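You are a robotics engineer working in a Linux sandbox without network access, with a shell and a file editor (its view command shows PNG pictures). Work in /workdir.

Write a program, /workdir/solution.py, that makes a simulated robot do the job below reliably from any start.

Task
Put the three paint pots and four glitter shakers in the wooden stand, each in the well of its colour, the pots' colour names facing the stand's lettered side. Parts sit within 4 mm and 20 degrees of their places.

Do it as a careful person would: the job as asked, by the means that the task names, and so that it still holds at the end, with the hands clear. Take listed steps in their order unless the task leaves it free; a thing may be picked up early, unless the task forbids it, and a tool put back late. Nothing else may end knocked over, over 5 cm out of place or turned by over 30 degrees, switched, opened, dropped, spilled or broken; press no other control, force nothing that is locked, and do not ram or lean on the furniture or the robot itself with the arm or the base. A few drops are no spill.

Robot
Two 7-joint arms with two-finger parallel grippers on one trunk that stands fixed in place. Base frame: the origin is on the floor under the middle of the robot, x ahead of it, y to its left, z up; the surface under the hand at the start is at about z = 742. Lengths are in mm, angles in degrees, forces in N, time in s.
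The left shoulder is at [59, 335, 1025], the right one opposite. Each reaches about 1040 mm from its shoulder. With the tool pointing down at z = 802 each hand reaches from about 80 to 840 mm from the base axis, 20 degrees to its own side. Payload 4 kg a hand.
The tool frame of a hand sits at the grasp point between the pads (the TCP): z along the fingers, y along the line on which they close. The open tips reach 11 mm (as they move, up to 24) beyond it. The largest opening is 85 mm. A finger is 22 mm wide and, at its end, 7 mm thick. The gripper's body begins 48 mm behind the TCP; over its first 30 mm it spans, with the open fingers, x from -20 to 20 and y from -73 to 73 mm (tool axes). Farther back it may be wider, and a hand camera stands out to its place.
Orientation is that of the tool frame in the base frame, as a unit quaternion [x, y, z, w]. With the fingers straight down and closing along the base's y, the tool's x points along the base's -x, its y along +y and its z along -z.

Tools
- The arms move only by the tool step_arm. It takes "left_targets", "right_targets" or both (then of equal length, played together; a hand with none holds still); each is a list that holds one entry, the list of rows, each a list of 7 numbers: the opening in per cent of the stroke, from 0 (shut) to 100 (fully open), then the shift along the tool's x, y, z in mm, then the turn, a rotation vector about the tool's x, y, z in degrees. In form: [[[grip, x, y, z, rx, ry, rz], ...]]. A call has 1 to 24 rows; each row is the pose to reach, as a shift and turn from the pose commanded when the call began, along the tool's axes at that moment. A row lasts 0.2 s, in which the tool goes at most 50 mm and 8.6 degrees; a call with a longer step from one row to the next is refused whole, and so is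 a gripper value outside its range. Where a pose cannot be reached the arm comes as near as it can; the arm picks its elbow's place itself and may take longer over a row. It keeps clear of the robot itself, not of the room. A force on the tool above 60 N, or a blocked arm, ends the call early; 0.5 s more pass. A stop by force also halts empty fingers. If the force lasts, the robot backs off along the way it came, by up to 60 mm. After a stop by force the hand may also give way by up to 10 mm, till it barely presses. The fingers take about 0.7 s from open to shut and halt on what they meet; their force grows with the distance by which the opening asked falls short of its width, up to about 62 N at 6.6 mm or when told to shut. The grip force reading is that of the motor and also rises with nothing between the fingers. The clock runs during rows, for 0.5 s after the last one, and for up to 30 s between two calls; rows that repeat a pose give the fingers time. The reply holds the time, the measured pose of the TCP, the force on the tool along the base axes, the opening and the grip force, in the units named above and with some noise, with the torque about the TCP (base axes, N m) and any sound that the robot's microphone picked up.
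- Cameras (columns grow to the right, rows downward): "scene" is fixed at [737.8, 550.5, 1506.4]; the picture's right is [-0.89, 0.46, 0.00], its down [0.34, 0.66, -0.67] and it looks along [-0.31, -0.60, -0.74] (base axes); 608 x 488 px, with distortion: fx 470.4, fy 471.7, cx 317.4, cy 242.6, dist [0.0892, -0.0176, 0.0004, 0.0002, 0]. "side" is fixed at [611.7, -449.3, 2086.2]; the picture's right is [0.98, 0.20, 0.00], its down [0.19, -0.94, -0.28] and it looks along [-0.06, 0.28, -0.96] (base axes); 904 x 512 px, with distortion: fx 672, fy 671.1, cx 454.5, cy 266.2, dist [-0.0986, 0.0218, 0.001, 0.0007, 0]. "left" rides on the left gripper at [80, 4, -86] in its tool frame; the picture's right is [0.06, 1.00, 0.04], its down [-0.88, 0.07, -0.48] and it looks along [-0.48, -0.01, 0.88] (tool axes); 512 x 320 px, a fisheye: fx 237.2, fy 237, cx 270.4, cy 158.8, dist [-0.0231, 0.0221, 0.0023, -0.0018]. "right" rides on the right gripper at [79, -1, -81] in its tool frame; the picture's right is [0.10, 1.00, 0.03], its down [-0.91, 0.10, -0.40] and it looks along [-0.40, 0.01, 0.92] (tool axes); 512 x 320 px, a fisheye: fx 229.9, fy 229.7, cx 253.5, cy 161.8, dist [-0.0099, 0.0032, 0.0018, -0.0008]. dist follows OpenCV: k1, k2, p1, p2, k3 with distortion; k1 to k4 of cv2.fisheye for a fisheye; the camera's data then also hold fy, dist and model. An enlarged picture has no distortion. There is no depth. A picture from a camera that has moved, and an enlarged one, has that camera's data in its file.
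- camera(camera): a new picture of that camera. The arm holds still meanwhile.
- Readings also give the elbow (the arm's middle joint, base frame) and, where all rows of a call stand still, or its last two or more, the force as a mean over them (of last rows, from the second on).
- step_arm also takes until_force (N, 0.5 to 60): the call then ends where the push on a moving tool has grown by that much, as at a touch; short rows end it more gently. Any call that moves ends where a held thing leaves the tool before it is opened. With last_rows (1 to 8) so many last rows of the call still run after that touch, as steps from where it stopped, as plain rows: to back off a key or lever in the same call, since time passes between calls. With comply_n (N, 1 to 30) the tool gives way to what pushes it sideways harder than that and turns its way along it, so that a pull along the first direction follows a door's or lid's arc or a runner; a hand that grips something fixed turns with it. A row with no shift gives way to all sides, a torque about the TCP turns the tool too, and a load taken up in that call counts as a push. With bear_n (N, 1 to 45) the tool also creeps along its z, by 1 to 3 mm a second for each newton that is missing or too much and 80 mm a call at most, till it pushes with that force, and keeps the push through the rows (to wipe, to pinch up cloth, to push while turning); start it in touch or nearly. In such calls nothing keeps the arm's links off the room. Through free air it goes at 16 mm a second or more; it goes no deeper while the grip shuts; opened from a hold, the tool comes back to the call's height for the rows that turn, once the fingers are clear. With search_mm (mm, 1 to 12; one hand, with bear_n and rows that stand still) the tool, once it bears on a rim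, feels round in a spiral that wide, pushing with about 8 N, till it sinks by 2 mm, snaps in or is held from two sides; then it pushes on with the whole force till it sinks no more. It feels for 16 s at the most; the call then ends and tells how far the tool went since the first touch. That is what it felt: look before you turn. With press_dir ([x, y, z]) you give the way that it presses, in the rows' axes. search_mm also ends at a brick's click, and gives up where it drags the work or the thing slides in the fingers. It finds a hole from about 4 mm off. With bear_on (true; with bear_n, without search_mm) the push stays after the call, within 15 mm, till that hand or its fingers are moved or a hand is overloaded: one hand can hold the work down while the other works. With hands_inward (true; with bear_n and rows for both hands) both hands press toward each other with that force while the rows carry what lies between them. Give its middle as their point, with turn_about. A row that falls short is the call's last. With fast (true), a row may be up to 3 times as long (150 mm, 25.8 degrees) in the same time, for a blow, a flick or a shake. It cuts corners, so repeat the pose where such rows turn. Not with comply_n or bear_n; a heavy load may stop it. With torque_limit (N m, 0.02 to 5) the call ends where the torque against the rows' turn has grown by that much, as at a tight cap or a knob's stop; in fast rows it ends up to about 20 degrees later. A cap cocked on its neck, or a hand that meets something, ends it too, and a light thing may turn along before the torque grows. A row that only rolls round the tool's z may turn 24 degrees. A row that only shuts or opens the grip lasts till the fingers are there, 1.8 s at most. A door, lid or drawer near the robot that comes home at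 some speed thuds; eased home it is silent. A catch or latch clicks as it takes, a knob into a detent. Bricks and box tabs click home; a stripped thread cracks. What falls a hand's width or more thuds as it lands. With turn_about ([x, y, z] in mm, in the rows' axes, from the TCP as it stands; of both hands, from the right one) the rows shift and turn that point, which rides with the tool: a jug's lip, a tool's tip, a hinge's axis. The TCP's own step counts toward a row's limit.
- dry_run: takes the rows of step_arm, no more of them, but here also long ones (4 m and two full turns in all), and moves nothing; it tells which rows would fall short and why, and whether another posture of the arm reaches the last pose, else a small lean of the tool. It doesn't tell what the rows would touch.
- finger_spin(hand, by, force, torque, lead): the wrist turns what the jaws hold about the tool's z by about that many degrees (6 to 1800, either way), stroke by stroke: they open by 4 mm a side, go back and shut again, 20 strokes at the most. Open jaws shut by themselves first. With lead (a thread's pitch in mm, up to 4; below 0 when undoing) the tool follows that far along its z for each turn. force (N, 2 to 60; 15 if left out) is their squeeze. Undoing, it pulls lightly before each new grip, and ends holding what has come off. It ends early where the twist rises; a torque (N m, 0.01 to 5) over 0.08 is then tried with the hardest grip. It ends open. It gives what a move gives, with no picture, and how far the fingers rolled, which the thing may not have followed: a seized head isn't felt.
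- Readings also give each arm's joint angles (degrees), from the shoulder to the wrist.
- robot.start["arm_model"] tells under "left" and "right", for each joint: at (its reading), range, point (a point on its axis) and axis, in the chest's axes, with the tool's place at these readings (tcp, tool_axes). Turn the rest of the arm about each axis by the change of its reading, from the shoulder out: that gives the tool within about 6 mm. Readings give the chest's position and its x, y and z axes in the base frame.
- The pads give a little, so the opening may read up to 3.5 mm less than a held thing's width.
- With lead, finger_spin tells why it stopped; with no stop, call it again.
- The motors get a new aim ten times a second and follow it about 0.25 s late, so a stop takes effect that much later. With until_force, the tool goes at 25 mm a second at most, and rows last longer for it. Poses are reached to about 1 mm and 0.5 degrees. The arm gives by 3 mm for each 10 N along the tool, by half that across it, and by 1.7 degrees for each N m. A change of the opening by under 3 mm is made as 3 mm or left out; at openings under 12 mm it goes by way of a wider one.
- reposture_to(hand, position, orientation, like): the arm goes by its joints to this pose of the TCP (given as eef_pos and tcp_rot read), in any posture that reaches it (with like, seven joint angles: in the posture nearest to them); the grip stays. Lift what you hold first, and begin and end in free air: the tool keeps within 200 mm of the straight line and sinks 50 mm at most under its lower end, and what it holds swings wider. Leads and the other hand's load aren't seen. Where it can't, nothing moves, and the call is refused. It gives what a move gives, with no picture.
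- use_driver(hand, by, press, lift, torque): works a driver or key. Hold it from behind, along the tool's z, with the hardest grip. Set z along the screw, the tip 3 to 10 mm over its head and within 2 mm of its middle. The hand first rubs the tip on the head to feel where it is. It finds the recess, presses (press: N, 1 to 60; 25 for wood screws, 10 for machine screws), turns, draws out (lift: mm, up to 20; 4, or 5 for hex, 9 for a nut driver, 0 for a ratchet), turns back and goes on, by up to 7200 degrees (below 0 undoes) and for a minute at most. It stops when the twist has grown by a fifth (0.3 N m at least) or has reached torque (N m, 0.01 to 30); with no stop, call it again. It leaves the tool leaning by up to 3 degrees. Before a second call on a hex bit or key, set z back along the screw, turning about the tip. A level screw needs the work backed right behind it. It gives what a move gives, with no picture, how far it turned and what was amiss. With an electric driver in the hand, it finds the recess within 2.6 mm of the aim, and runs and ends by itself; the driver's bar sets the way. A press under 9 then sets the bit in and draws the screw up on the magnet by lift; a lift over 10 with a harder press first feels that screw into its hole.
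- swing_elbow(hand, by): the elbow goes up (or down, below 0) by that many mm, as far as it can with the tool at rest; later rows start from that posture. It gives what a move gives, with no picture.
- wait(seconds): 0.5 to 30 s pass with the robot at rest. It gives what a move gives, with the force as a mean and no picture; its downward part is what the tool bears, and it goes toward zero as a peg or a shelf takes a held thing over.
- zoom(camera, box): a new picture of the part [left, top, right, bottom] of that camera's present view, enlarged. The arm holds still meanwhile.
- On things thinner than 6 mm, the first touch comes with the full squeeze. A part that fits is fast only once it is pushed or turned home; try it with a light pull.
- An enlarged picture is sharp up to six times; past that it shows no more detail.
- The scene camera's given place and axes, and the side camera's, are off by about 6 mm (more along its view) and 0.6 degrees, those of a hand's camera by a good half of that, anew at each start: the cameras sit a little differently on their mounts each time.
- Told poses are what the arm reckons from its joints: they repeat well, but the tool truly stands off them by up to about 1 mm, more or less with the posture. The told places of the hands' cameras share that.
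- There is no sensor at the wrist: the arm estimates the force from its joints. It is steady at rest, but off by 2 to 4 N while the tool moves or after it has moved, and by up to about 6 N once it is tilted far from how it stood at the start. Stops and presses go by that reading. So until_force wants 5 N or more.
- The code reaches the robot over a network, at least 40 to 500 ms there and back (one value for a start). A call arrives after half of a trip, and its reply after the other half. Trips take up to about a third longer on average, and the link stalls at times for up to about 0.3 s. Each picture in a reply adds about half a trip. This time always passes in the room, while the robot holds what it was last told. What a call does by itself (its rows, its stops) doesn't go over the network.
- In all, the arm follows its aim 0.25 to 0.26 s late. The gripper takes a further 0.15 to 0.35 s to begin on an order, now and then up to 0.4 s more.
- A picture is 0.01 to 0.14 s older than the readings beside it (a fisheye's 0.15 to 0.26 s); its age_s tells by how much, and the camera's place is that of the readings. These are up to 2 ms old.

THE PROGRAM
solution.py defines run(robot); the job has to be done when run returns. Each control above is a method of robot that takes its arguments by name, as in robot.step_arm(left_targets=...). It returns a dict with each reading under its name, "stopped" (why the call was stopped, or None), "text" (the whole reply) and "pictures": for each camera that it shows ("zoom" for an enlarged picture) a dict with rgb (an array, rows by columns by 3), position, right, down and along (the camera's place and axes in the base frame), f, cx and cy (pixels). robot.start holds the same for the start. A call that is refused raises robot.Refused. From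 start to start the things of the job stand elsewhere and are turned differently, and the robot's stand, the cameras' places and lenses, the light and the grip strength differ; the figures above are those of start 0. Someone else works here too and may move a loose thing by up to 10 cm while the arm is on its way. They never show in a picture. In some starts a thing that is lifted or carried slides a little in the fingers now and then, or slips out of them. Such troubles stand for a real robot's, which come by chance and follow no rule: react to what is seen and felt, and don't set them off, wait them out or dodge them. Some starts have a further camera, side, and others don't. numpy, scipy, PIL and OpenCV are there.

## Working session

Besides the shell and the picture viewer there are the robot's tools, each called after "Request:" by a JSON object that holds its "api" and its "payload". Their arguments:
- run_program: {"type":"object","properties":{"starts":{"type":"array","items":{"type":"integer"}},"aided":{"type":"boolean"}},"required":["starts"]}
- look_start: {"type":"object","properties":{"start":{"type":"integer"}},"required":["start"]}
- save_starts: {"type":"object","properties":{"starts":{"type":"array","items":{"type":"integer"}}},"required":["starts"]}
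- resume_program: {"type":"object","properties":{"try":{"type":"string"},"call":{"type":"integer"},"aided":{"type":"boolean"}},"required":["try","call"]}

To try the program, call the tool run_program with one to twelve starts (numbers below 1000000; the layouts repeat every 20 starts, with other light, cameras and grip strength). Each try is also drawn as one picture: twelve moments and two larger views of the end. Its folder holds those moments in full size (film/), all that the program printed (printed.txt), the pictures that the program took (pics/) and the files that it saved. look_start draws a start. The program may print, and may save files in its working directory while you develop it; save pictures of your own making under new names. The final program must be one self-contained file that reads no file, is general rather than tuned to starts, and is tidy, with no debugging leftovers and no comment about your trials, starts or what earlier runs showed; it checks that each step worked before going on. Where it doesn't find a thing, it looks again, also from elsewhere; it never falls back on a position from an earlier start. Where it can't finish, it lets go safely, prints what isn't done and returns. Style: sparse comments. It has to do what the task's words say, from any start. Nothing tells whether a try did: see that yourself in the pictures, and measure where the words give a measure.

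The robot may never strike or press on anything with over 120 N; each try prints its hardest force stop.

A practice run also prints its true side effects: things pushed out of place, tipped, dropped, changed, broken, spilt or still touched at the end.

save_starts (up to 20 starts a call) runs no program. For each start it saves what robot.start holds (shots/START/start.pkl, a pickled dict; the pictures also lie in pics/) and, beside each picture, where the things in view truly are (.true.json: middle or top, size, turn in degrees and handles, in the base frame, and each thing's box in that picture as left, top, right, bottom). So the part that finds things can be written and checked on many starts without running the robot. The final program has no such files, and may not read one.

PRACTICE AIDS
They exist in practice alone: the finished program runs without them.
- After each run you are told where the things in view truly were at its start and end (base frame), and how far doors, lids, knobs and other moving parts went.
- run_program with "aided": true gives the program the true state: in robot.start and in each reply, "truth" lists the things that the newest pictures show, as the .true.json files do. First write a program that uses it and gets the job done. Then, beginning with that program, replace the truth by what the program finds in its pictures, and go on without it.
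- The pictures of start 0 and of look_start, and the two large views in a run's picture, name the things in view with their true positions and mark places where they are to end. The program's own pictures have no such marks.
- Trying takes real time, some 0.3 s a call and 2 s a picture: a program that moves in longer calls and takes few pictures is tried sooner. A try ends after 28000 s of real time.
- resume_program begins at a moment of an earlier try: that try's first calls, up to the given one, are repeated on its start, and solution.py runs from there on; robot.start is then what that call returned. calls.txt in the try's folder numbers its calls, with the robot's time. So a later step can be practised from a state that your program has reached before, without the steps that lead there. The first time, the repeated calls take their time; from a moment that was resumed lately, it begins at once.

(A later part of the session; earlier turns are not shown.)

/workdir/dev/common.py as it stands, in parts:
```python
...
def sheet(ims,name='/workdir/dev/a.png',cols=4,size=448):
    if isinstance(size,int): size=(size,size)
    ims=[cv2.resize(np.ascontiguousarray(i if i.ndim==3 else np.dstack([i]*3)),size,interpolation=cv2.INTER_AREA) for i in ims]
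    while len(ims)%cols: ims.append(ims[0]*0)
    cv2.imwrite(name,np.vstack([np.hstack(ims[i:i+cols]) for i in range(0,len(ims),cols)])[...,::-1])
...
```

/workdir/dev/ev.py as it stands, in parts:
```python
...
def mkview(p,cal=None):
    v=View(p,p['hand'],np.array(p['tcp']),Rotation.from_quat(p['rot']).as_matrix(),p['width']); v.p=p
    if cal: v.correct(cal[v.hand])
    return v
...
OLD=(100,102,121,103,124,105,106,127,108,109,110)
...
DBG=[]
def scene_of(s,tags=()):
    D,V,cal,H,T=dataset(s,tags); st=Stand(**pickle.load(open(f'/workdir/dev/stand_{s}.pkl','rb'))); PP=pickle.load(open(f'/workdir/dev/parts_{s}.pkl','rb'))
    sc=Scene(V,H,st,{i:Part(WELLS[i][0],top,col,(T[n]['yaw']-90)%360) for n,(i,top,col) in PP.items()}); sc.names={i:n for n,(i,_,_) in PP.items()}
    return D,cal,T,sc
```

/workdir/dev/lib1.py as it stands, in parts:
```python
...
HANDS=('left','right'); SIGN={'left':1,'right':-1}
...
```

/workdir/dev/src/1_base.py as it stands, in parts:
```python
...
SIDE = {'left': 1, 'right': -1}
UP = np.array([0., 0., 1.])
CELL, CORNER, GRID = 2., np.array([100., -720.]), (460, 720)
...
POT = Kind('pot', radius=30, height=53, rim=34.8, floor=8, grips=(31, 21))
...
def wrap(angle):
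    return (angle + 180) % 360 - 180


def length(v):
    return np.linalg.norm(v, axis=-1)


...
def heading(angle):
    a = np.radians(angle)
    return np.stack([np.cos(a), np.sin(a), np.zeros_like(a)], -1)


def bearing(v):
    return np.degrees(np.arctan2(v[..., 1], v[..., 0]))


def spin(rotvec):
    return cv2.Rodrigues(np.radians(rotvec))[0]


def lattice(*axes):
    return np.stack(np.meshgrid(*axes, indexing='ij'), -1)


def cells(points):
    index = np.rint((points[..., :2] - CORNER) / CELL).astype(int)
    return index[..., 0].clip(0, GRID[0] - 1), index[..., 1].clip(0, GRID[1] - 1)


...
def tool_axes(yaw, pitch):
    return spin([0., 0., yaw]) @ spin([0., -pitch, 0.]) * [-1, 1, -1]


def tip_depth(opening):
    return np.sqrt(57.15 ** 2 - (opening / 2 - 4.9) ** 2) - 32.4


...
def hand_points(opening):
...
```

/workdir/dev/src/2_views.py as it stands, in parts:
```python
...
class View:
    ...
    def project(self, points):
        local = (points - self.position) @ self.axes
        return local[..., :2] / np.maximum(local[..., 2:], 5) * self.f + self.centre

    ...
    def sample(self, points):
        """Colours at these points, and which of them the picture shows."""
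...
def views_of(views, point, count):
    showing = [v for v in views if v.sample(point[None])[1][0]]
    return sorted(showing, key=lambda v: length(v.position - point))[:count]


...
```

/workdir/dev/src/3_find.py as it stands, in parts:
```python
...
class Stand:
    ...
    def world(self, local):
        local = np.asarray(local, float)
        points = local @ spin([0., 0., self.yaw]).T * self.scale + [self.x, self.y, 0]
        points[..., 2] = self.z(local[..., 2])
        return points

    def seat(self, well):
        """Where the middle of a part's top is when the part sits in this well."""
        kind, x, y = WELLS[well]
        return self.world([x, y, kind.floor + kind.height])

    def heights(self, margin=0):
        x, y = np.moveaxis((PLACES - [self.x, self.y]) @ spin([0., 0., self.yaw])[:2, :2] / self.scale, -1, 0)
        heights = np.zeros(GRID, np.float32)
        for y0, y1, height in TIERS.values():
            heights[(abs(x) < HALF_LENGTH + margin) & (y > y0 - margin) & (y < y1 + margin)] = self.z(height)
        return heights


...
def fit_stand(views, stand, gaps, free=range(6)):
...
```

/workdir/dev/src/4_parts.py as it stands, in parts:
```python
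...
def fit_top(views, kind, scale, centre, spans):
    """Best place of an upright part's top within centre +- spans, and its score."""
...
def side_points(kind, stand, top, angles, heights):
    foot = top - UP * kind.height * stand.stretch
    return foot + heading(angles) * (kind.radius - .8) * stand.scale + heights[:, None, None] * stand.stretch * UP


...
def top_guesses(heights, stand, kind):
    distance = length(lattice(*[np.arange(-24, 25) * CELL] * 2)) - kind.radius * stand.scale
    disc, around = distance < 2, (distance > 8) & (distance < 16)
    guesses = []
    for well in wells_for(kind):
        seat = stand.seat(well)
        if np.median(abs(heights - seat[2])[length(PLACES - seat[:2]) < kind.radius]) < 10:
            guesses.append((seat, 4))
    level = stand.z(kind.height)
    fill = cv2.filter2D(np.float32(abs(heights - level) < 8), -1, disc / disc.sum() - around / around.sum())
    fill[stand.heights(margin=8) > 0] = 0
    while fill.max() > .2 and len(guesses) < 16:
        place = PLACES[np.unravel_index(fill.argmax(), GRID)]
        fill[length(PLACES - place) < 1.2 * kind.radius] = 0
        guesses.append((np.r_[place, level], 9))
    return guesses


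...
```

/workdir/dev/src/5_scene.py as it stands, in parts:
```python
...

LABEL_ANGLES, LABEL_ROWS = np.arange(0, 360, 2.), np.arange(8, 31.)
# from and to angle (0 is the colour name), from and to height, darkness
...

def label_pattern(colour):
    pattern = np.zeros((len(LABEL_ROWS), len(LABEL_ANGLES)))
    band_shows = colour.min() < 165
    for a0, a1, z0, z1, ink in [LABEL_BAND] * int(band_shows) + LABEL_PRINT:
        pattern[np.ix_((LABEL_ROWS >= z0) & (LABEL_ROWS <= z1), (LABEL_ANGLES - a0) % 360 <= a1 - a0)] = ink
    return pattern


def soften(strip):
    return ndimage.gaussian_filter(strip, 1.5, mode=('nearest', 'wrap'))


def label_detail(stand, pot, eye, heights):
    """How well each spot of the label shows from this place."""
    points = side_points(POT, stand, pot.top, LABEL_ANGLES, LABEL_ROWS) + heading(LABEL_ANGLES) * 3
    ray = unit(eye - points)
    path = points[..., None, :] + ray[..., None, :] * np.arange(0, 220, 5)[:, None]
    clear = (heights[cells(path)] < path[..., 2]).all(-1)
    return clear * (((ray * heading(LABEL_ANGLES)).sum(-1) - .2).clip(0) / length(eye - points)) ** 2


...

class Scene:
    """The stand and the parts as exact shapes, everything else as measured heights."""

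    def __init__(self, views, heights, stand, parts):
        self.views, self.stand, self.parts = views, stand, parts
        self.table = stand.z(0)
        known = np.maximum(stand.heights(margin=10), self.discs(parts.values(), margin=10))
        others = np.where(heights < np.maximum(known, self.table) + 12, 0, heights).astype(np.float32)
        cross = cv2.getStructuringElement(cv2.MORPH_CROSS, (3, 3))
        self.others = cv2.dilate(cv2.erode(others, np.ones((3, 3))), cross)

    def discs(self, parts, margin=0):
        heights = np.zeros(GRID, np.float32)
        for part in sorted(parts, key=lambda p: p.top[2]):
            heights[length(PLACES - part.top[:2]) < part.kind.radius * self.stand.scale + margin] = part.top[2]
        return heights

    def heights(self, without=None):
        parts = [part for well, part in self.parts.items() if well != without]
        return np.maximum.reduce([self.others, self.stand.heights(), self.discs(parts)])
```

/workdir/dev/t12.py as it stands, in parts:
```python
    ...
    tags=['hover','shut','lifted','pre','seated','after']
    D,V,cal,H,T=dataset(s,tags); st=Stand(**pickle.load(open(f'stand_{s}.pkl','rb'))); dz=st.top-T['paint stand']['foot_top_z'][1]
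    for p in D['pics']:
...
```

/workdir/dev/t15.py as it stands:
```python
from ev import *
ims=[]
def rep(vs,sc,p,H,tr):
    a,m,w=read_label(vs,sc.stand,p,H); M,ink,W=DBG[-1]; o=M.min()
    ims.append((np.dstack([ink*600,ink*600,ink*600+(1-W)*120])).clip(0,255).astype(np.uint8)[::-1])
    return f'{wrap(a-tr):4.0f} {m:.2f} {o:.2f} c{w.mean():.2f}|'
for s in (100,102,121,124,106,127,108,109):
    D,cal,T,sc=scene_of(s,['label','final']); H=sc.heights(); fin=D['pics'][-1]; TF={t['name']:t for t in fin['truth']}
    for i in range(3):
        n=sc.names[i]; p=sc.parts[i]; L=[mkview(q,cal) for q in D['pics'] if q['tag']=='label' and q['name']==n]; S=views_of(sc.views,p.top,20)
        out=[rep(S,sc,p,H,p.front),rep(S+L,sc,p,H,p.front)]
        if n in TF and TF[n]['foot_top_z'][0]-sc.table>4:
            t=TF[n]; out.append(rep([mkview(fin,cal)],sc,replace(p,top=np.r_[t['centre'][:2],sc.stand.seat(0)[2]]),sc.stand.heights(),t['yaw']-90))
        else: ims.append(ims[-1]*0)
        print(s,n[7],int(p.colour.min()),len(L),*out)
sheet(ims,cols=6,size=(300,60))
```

```bash
cd /workdir/dev; python3 - <<'E'
f='src/5_scene.py'; s=open(f).read()
a=s.index("LABEL_ANGLES, LABEL_ROWS"); b=s.index("def label_pattern")
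s=s[:a]+'''LABEL_ANGLES, LABEL_ROWS = np.arange(0, 360, 2.), np.arange(6.5, 30)
# from and to angle (0 is the colour name), from and to height, darkness
LABEL_PRINT = [(-11, 11, 14, 19, .24), (-28, 28, 23, 26, .16), (-14, 14, 27, 31, .13), (-13, 13, 6, 10, .1),
               (96, 154, 9, 19, .19), (-166, -80, 8, 29, .04)]
LABEL_BAND = (-62, 62, 11, 21, .38)


'''+s[b:]
s=s.replace('''    points = side_points(POT, stand, pot.top, LABEL_ANGLES, LABEL_ROWS)
    ink, weight = 0, np.full(points.shape[:2], 1e-12)
    for view in views:
        colours, seen = view.sample(points)
''','''    ink, weight = 0, np.full((len(LABEL_ROWS), len(LABEL_ANGLES)), 1e-12)
    for view in views:
        top = fit_top([view], POT, stand.scale, pot.top, 3 * LEVEL)[0]
        colours, seen = view.sample(side_points(POT, stand, top, LABEL_ANGLES, LABEL_ROWS))
''').replace("gaussian_filter(strip, 1.5,","gaussian_filter(strip, (2.5, 1.5),")
open(f,'w').write(s)
f='src/4_parts.py'; s=open(f).read()
s=s.replace("(kind.radius - .8)","(kind.radius + .3)"); open(f,'w').write(s)
f='src/1_base.py'; s=open(f).read()
s=s.replace("UP = np.array([0., 0., 1.])","LEVEL, UP = np.eye(3)[:2], np.eye(3)[2]"); open(f,'w').write(s)
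E
python3 t15.py
```

```text
100 r 98 4    3 1.35 2.47 c0.36|    1 4.76 2.34 c0.91|    4 0.23 1.87 c0.16|
100 w 230 4   -2 0.75 0.76 c0.50|    0 2.07 1.28 c0.91|    0 0.36 1.10 c0.15|
100 p 134 2    2 0.79 3.24 c0.34|    0 3.65 3.01 c0.68|   -4 0.58 1.46 c0.16|
102 r 77 4    4 0.12 0.88 c0.13|  -58 0.05 41.21 c0.92|    2 0.29 1.39 c0.16|
102 w 206 4    2 0.64 1.29 c0.55|    0 1.92 1.61 c0.99|   -1 0.51 0.65 c0.15|
102 p 131 4    4 0.45 4.53 c0.28|    0 2.95 4.41 c0.92|   -1 0.53 1.33 c0.16|
121 r 87 4    0 2.93 2.08 c0.43|    0 4.56 2.04 c0.93|
121 w 208 4   -2 1.73 0.38 c0.50|    0 2.70 1.47 c0.98|    0 0.53 1.95 c0.15|
121 p 128 0   -1 2.19 1.84 c0.56|   -1 2.19 1.84 c0.56|
124 r 96 2    0 0.88 6.26 c0.43|    0 3.69 1.05 c0.54|
124 w 210 4    4 0.25 1.98 c0.21|    0 1.94 1.32 c0.93|   -2 0.67 1.37 c0.17|
124 p 126 4    1 0.45 4.40 c0.29|    1 4.56 2.69 c0.96|   -1 1.28 0.72 c0.17|
106 r 87 4   -1 0.69 2.53 c0.33|   -1 0.23 41.56 c0.85|
106 w 208 4    0 1.61 0.52 c0.45|    0 2.33 1.29 c0.96|    0 0.58 2.20 c0.15|
106 p 114 4    1 1.04 1.79 c0.25|    1 3.69 2.83 c0.87|
127 r 88 4   -1 0.25 9.51 c0.33|    1 2.66 4.54 c0.92|    4 0.16 1.75 c0.16|
127 w 225 4   -2 0.44 2.10 c0.62|    0 1.95 1.47 c0.97|    0 0.34 0.77 c0.16|
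127 p 124 2   -5 0.14 2.42 c0.18|   -1 1.40 4.93 c0.51|    0 0.61 1.09 c0.16|
108 r 96 4    3 0.85 0.43 c0.25|    1 4.64 1.46 c0.93|    3 0.51 1.12 c0.17|
108 w 218 4    0 2.19 0.92 c0.59|    0 2.23 1.63 c1.00|   -1 0.34 1.27 c0.16|
108 p 123 2    1 2.19 0.20 c0.17|    1 2.84 0.49 c0.52|
109 r 95 4    0 0.62 8.70 c0.52|    0 1.96 6.63 c0.96|    6 0.16 2.17 c0.16|
109 w 201 4    2 0.15 1.25 c0.15|    0 1.48 1.31 c0.77|    0 0.26 1.63 c0.15|
109 p 123 4    2 0.02 11.02 c0.34|   -2 1.14 7.28 c0.86|   -2 0.90 0.86 c0.16|
```

```bash
cd /workdir/dev; cat > t17.py <<'E'
from ev import *
ims=[]
for s in (102,106):
    D,cal,T,sc=scene_of(s,['label']); st=sc.stand; p=sc.parts[0]
    for q in D['pics']:
        if q['tag']!='label' or q['name']!=sc.names[0]: continue
        v=mkview(q,cal); top,score=fit_top([v],POT,st.scale,p.top,3*LEVEL); im=v.image.astype(np.uint8); print(s,score,top-p.top,q['tcp']-q['q'][:3],q['age_s'])
        for u in v.project(top+heading(np.arange(0,360,12.))*30): cv2.circle(im,tuple(u.astype(int)),2,(0,255,0),-1)
        ims.append(im)
sheet(ims,cols=4,size=300)
E
python3 t17.py
```

```text
102 0.7599302483349832 [0.55 0.71 0.  ] [-0.44  1.06 -0.7 ] 0.211
102 0.09077689724428599 [ 8.19 -8.27  0.  ] [-0.01  0.67 -0.44] 0.184
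102 0.0 [-3. -3.  0.] [-0.79  0.34 -1.14] 0.212
102 0.7668243256854187 [1.26 0.49 0.  ] [-0.88  0.71 -0.5 ] 0.208
106 0.67970546596324 [1.12 0.85 0.  ] [ 1.18 -0.15 -0.5 ] 0.227
106 0.4414744693826617 [ 0.73 -2.08  0.  ] [2.34 0.24 0.86] 0.226
106 0.38405277500741697 [1.45 3.15 0.  ] [1.05 0.33 0.16] 0.207
106 0.706391129883521 [ 0.7  -0.29  0.  ] [ 1.23 -0.58  0.1 ] 0.199
```

View /workdir/dev/a.png

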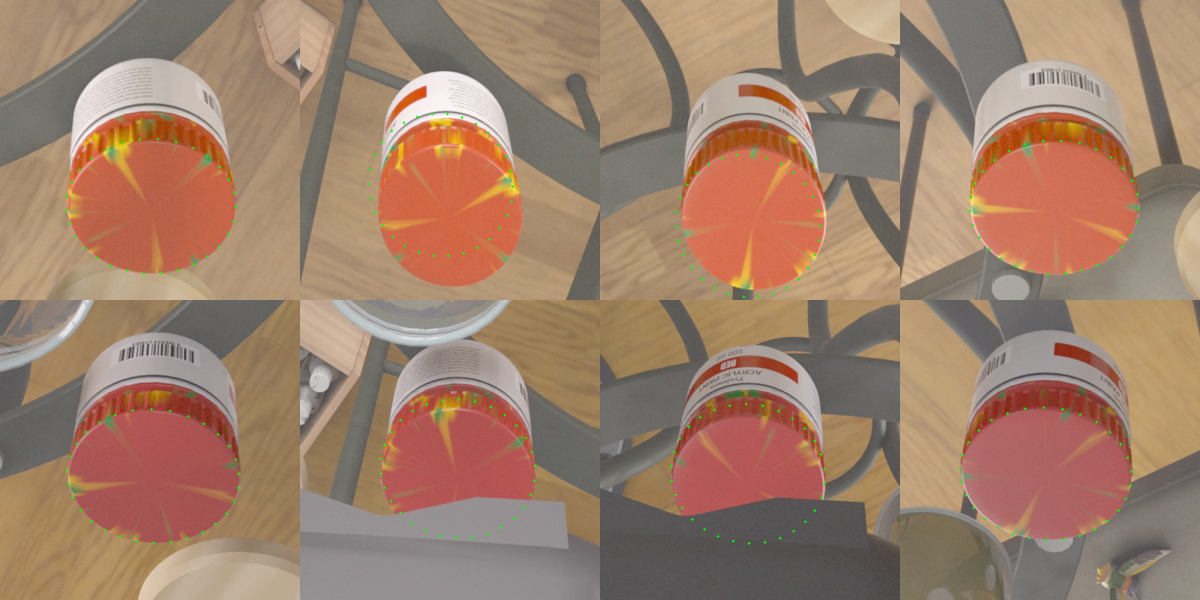

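```bash
cd /workdir/dev; python3 - <<'E'
f='src/3_find.py'; s=open(f).read()
s=s.replace('''    def heights(self, margin=0):
        x, y = np.moveaxis((PLACES - [self.x, self.y]) @ spin([0., 0., self.yaw])[:2, :2] / self.scale, -1, 0)
        heights = np.zeros(GRID, np.float32)
''','''    def heights(self, places, margin=0):
        x, y = np.moveaxis((places - [self.x, self.y]) @ spin([0., 0., self.yaw])[:2, :2] / self.scale, -1, 0)
        heights = np.zeros(x.shape)
'''); open(f,'w').write(s)
f='src/4_parts.py'; s=open(f).read()
s=s.replace("stand.heights(margin=8)","stand.heights(PLACES, margin=8)"); open(f,'w').write(s)
f='src/5_scene.py'; s=open(f).read()
s=s.replace('''        top = fit_top([view], POT, stand.scale, pot.top, 3 * LEVEL)[0]
''','''        top, score = fit_top([view], POT, stand.scale, pot.top, 3 * LEVEL)
        if score < .3:
            continue
''').replace("ink, weight = 0, np.full(","ink, weight = 0., np.full(")
s=s[:s.index("class Scene")]+'''class Scene:
    """The stand and the parts as exact shapes, everything else as measured heights."""

    def __init__(self, views, heights, stand, parts):
        self.views, self.stand, self.parts = views, stand, parts
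        self.table = stand.z(0)
        known = np.maximum(self.shapes(PLACES, margin=10), self.table)
        others = np.where(heights < known + 12, 0, heights + 4).astype(np.float32)
        cross = cv2.getStructuringElement(cv2.MORPH_CROSS, (3, 3))
        self.others = cv2.dilate(cv2.erode(others, np.ones((3, 3))), cross)

    def shapes(self, places, without=None, margin=0):
        heights = self.stand.heights(places, margin)
        for well, part in self.parts.items():
            if well != without:
                inside = length(places - part.top[:2]) < part.kind.radius * self.stand.scale + margin
                heights = np.maximum(heights, inside * part.top[2])
        return heights

    def heights(self, places=PLACES, without=None):
        return np.maximum(self.others[cells(places)], self.shapes(places, without))

    def width(self, kind):
        return 2 * kind.radius * self.stand.scale

    def in_well(self, well):
        return well in self.parts and length((self.parts[well].top - self.stand.seat(well)) / [3.5, 3.5, 6]) < 1

    def turn_needed(self, well):
        return wrap(self.stand.yaw - 90 - self.parts[well].front)


'''
open(f,'w').write(s)
E
cat > src/6_plan.py <<'E'
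# ---------------------------------------------------------------- planning

PITCHES, YAWS = np.array([0., -10, 10, -20, 20, -30]), np.arange(0, 360, 3.)
GRIP_AXES = np.array([[tool_axes(yaw, pitch) for yaw in YAWS] for pitch in PITCHES])
SLACK = 6


def shoulder(hand):
    return np.array([60., 330 * SIDE[hand], 1025])


def wrist(hand, poses):
    """The wrist's place as seen from the shoulder."""
    pitch = np.radians(poses[..., 4:])
    return poses[..., :3] - 309.5 * (heading(poses[..., 3]) * np.sin(pitch) - UP * np.cos(pitch)) - shoulder(hand)


def reach_margin(hand, poses):
    """Above 0 where the elbow and the last joint stay within their ranges."""
    w = wrist(hand, poses)
    return np.minimum.reduce([length(w[..., :2]) - 270, 720 - length(w), 3 * (abs(wrap(poses[..., 3] - bearing(w))) - 25)])


def raised(pose, by):
    return pose + [0, 0, by, 0, 0]


def at_height(pose, z):
    return raised(pose, z - pose[2])


class Site:
    """All grasps of a part whose top is at one place, scored by hand, depth, pitch and yaw."""

    def __init__(self, scene, well, top):
        kind, self.top = WELLS[well][0], top
        grasps = lattice(np.array(kind.grips) * scene.stand.stretch, PITCHES, YAWS)
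        pads = top - UP * (grasps[..., :1] - 16)
        tcp = pads - GRIP_AXES[..., 2] * (tip_depth(scene.width(kind)) - 16)
        self.poses = np.concatenate([tcp, grasps[..., :0:-1]], -1)

        half, hand = 190, hand_points(scene.width(kind) + SLACK)
        heights = scene.heights(top[:2] + lattice(*[np.arange(-half, half + 1)] * 2), without=well)
        free = np.array([cv2.distanceTransform(np.uint8(heights < z), cv2.DIST_L2, 5).clip(0, 30)
                         for z in scene.table + np.arange(0, 220, 2)])
        self.room = np.zeros(grasps.shape[:3])
        for i in np.ndindex(self.room.shape):
            points = hand @ GRIP_AXES[i[1:]].T + tcp[i] - [*top[:2] - half - .5, scene.table + 3]
            x, y, z = points.clip(0, [2 * half, 2 * half, 219]).astype(int).T
            self.room[i] = free[z // 2, x, y].min() - .5

        margin = np.array([np.minimum(reach_margin(h, self.poses), reach_margin(h, raised(self.poses, 170)))
                           for h in HANDS])
        ease = -40 / (self.room + 1) - .1 * abs(grasps[..., 1] + 2) + .3 * grasps[..., 0] + np.minimum(margin, 60) / 30
        self.scores = np.where((margin > 0) & (self.room > 1.4), ease, -np.inf)


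@dataclass
class Move:
    hand: str
    pick: np.ndarray
    place: np.ndarray
    goal: np.ndarray
    room: float


def scores_by_turn(start, goal):
    return np.array([start.scores + np.roll(goal.scores, -k, -1) - abs(wrap(turn)) / 200
                     for k, turn in enumerate(YAWS)])


def best_move(start, goal, scores):
    if not np.isfinite(scores.max()):
        return None
    turn, hand, depth, pitch, yaw = np.unravel_index(scores.argmax(), scores.shape)
    DBG.append((scores.max(),goal.room[depth, pitch, (yaw + turn) % len(YAWS)],depth))
    return Move(HANDS[hand], start.poses[depth, pitch, yaw], goal.poses[depth, pitch, (yaw + turn) % len(YAWS)],
                goal.top, start.room[depth, pitch, yaw])


def turn_scores(turns, wanted):
    if wanted is None:
        return np.zeros_like(turns)
    miss = abs(wrap(turns - wanted))
    return np.where(miss < 5, -.1 * miss ** 2, -np.inf)


def direct_move(start, seat, turn):
    return best_move(start, seat, (scores_by_turn(start, seat).T + turn_scores(YAWS, turn)).T)


def free_spots(scene, well, ground, count=6):
    """Roomy spots between places where things were seen to stand, as the glass top itself does not show."""
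    room = cv2.distanceTransform(np.uint8(scene.heights(without=well) < scene.table), cv2.DIST_L2, 5) * CELL
    stretch = np.max([length(PLACES - shoulder(hand)[:2]) for hand in HANDS], 0)
    merit = np.minimum(room, 90) - .1 * np.maximum(stretch - 620, 0)
    merit[(Delaunay(ground).find_simplex(PLACES) < 0) | (room < WELLS[well][0].radius + 12)] = -np.inf
    spots = []
    while len(spots) < count and np.isfinite(merit.max()):
        spots.append(PLACES[np.unravel_index(merit.argmax(), GRID)])
        merit[length(PLACES - spots[-1]) < 80] = -np.inf
    return spots


def relay_move(scene, well, start, seat, turn, ground):
    """First leg of a way to the seat by a free spot, where the part is taken anew."""
    best, move = -np.inf, None
    for spot in free_spots(scene, well, ground):
        stop = Site(scene, well, np.r_[spot, scene.stand.z(WELLS[well][0].height)])
        onward = scores_by_turn(stop, seat).max((1, 2, 3, 4))
        onward = (onward + turn_scores(YAWS[:, None] + YAWS, turn)).max(1)
        scores = (scores_by_turn(start, stop).T + ndimage.minimum_filter1d(onward, 5, mode='wrap')).T
        if scores.max() > best:
            best, move = scores.max(), best_move(start, stop, scores)
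    return move


E
cat > t18.py <<'E'
from ev import *
for s in OLD:
    if s==103: continue
    D,cal,T,sc=scene_of(s); st=sc.stand; t=time.time(); out=[]
    ground=np.array([p.top[:2] for p in sc.parts.values()]+[st.world([x,y,0])[:2] for x in(-114,114) for y in(-63,63)])
    for w in (0,2,1,3,4,5,6):
        for leg in (0,1):
            p=sc.parts[w]; a=Site(sc,w,p.top); b=Site(sc,w,st.seat(w)); turn=sc.turn_needed(w) if w<3 else None
            m=direct_move(a,b,turn); tag=''
            if m is None: m=relay_move(sc,w,a,b,turn,ground); tag='RELAY'
            if m is None: out.append(f'{w}NONE({a.scores.max():.0f},{b.scores.max():.0f})'); break
            out.append(f'{w}{tag}:{m.hand[0]} p{m.pick[4]:.0f}{"s"*DBG[-1][2]} r{m.room:.0f}/{DBG[-1][1]:.1f}')
            p.top=m.goal; p.front+=m.place[3]-m.pick[3]
            if not tag: break
    print(s,round(time.time()-t),' | '.join(out))
E
python3 t18.py
cat > t19.py <<'E'
from ev import *
import collections
E=collections.defaultdict(list)
for s in (100,102,121,124,106,127,108,109):
    D,cal,T,sc=scene_of(s,['over','pre','after']); st=sc.stand
    for p in D['pics']:
        t=[t for t in p['truth'] if t['name']=='paint stand']
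        if p['tag'] not in('over','pre','after') or not t: continue
        t=t[0]; v=mkview(p,cal); tr=replace(st,x=t['centre'][0],y=t['centre'][1],yaw=t['yaw']); w=min(range(7),key=lambda w:length((tr.seat(w)-p['tcp'])[:2]))
        if not views_of([v],st.world([0,0,40]),1): v.free[tuple(np.clip(v.project(st.world([0,0,40])).round().astype(int)[::-1],0,511))]=1
        f,score=fit_stand([v],replace(st,x=st.x+2,y=st.y-2),(4,1.5),range(3)); 
        bad=fit_stand([v],replace(st,x=st.x+12,y=st.y-25),(4,1.5),range(3))[1]
        E[p['tag'],w<3].append(np.r_[length(f.seat(w)-tr.seat(w)),length(st.seat(w)-tr.seat(w)),score,bad])
for k,e in E.items(): e=np.array(e); print(k,len(e),np.median(e,0),e.max(0),np.sort(e[:,2])[:3])
E
python3 t19.py
```

```text
100 4 0:r p-10 r8/12.5 | 2:r p-20 r30/15.5 | 1:l p-10s r14/2.7 | 3:r p0 r27/29.5 | 4:l p-10 r30/21.3 | 5:r p0 r11/29.5 | 6:r p0 r30/29.5
102 4 0:l p-10 r30/13.1 | 2:r p-10 r9/20.7 | 1:l p0s r30/4.5 | 3:l p0 r30/29.5 | 4:l p-10 r24/22.5 | 5:r p0 r30/29.5 | 6:r p0 r26/22.5
121 8 0RELAY:l p0 r14/29.5 | 0:r p0 r30/2.7 | 2RELAY:l p-10 r29/29.5 | 2:r p-10s r30/1.5 | 1:r p0s r12/4.7 | 3:l p-10 r30/29.5 | 4:l p-20 r30/18.1 | 5:r p0 r30/29.5 | 6:r p0 r24/29.3
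124 3 0:l p-30 r20/10.1 | 2:r p0 r30/23.5 | 1:l p-10 r30/1.7 | 3:l p-20 r28/29.5 | 4:r p0 r30/29.5 | 5:r p0 r30/29.5 | 6:r p0 r25/29.5
105 3 0:l p10 r30/14.5 | 2:l p-10 r30/13.7 | 1:l p0 r5/4.5 | 3:l p-10 r30/29.5 | 4:l p-10 r30/25.7 | 5:r p-10 r30/24.7 | 6:l p20 r15/16.7
106 3 0:l p0 r21/19.9 | 2:l p0 r7/11.1 | 1:r p0 r8/3.7 | 3:l p0 r30/29.5 | 4:r p0 r30/29.5 | 5:r p0 r30/28.3 | 6:r p0 r30/15.7
127 3 0:l p0 r21/4.5 | 2:l p-10 r30/4.5 | 1:l p0 r6/2.5 | 3:r p-30 r30/29.5 | 4:l p-20 r30/17.1 | 5:l p-10 r30/23.9 | 6:l p-20 r24/17.1
108 5 0:r p-10 r6/5.3 | 2RELAY:l p-10 r26/29.5 | 2:r p0 r30/20.9 | 1:r p0 r30/2.3 | 3:l p-10 r30/29.5 | 4:l p-10 r30/24.9 | 5:l p-20 r30/17.1 | 6:r p-10 r30/19.7
109 4 0:r p0 r3/11.3 | 2:r p10 r10/9.5 | 1:l p0 r4/3.7 | 3:l p-10 r30/29.5 | 4:l p0 r30/29.5 | 5:r p0 r13/29.5 | 6:l p-20 r22/17.1
110 4 0:l p-30s r2/2.5 | 2:l p0 r30/23.3 | 1:l p0 r16/2.5 | 3:r p-10 r30/29.5 | 4:l p0 r30/29.5 | 5:l p0 r21/29.5 | 6:l p0 r30/29.5
('over', True) 20 [0.99 1.18 0.53 0.49] [3.12 2.01 0.64 0.6 ] [0.48 0.49 0.5 ]
('pre', True) 20 [0.98 1.18 0.51 0.27] [2.25 2.01 0.61 0.52] [0.   0.43 0.47]
('after', True) 20 [1.01 1.18 0.51 0.24] [2.95 2.01 0.59 0.57] [0.45 0.45 0.45]
('over', False) 31 [1.1  1.18 0.49 0.26] [3.99 1.74 0.63 0.6 ] [0. 0. 0.]
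('pre', False) 31 [0.91 1.18 0.48 0.25] [3.99 1.74 0.6  0.34] [0. 0. 0.]
('after', False) 31 [0.81 1.18 0.48 0.24] [3.99 1.74 0.58 0.53] [0. 0. 0.]
```

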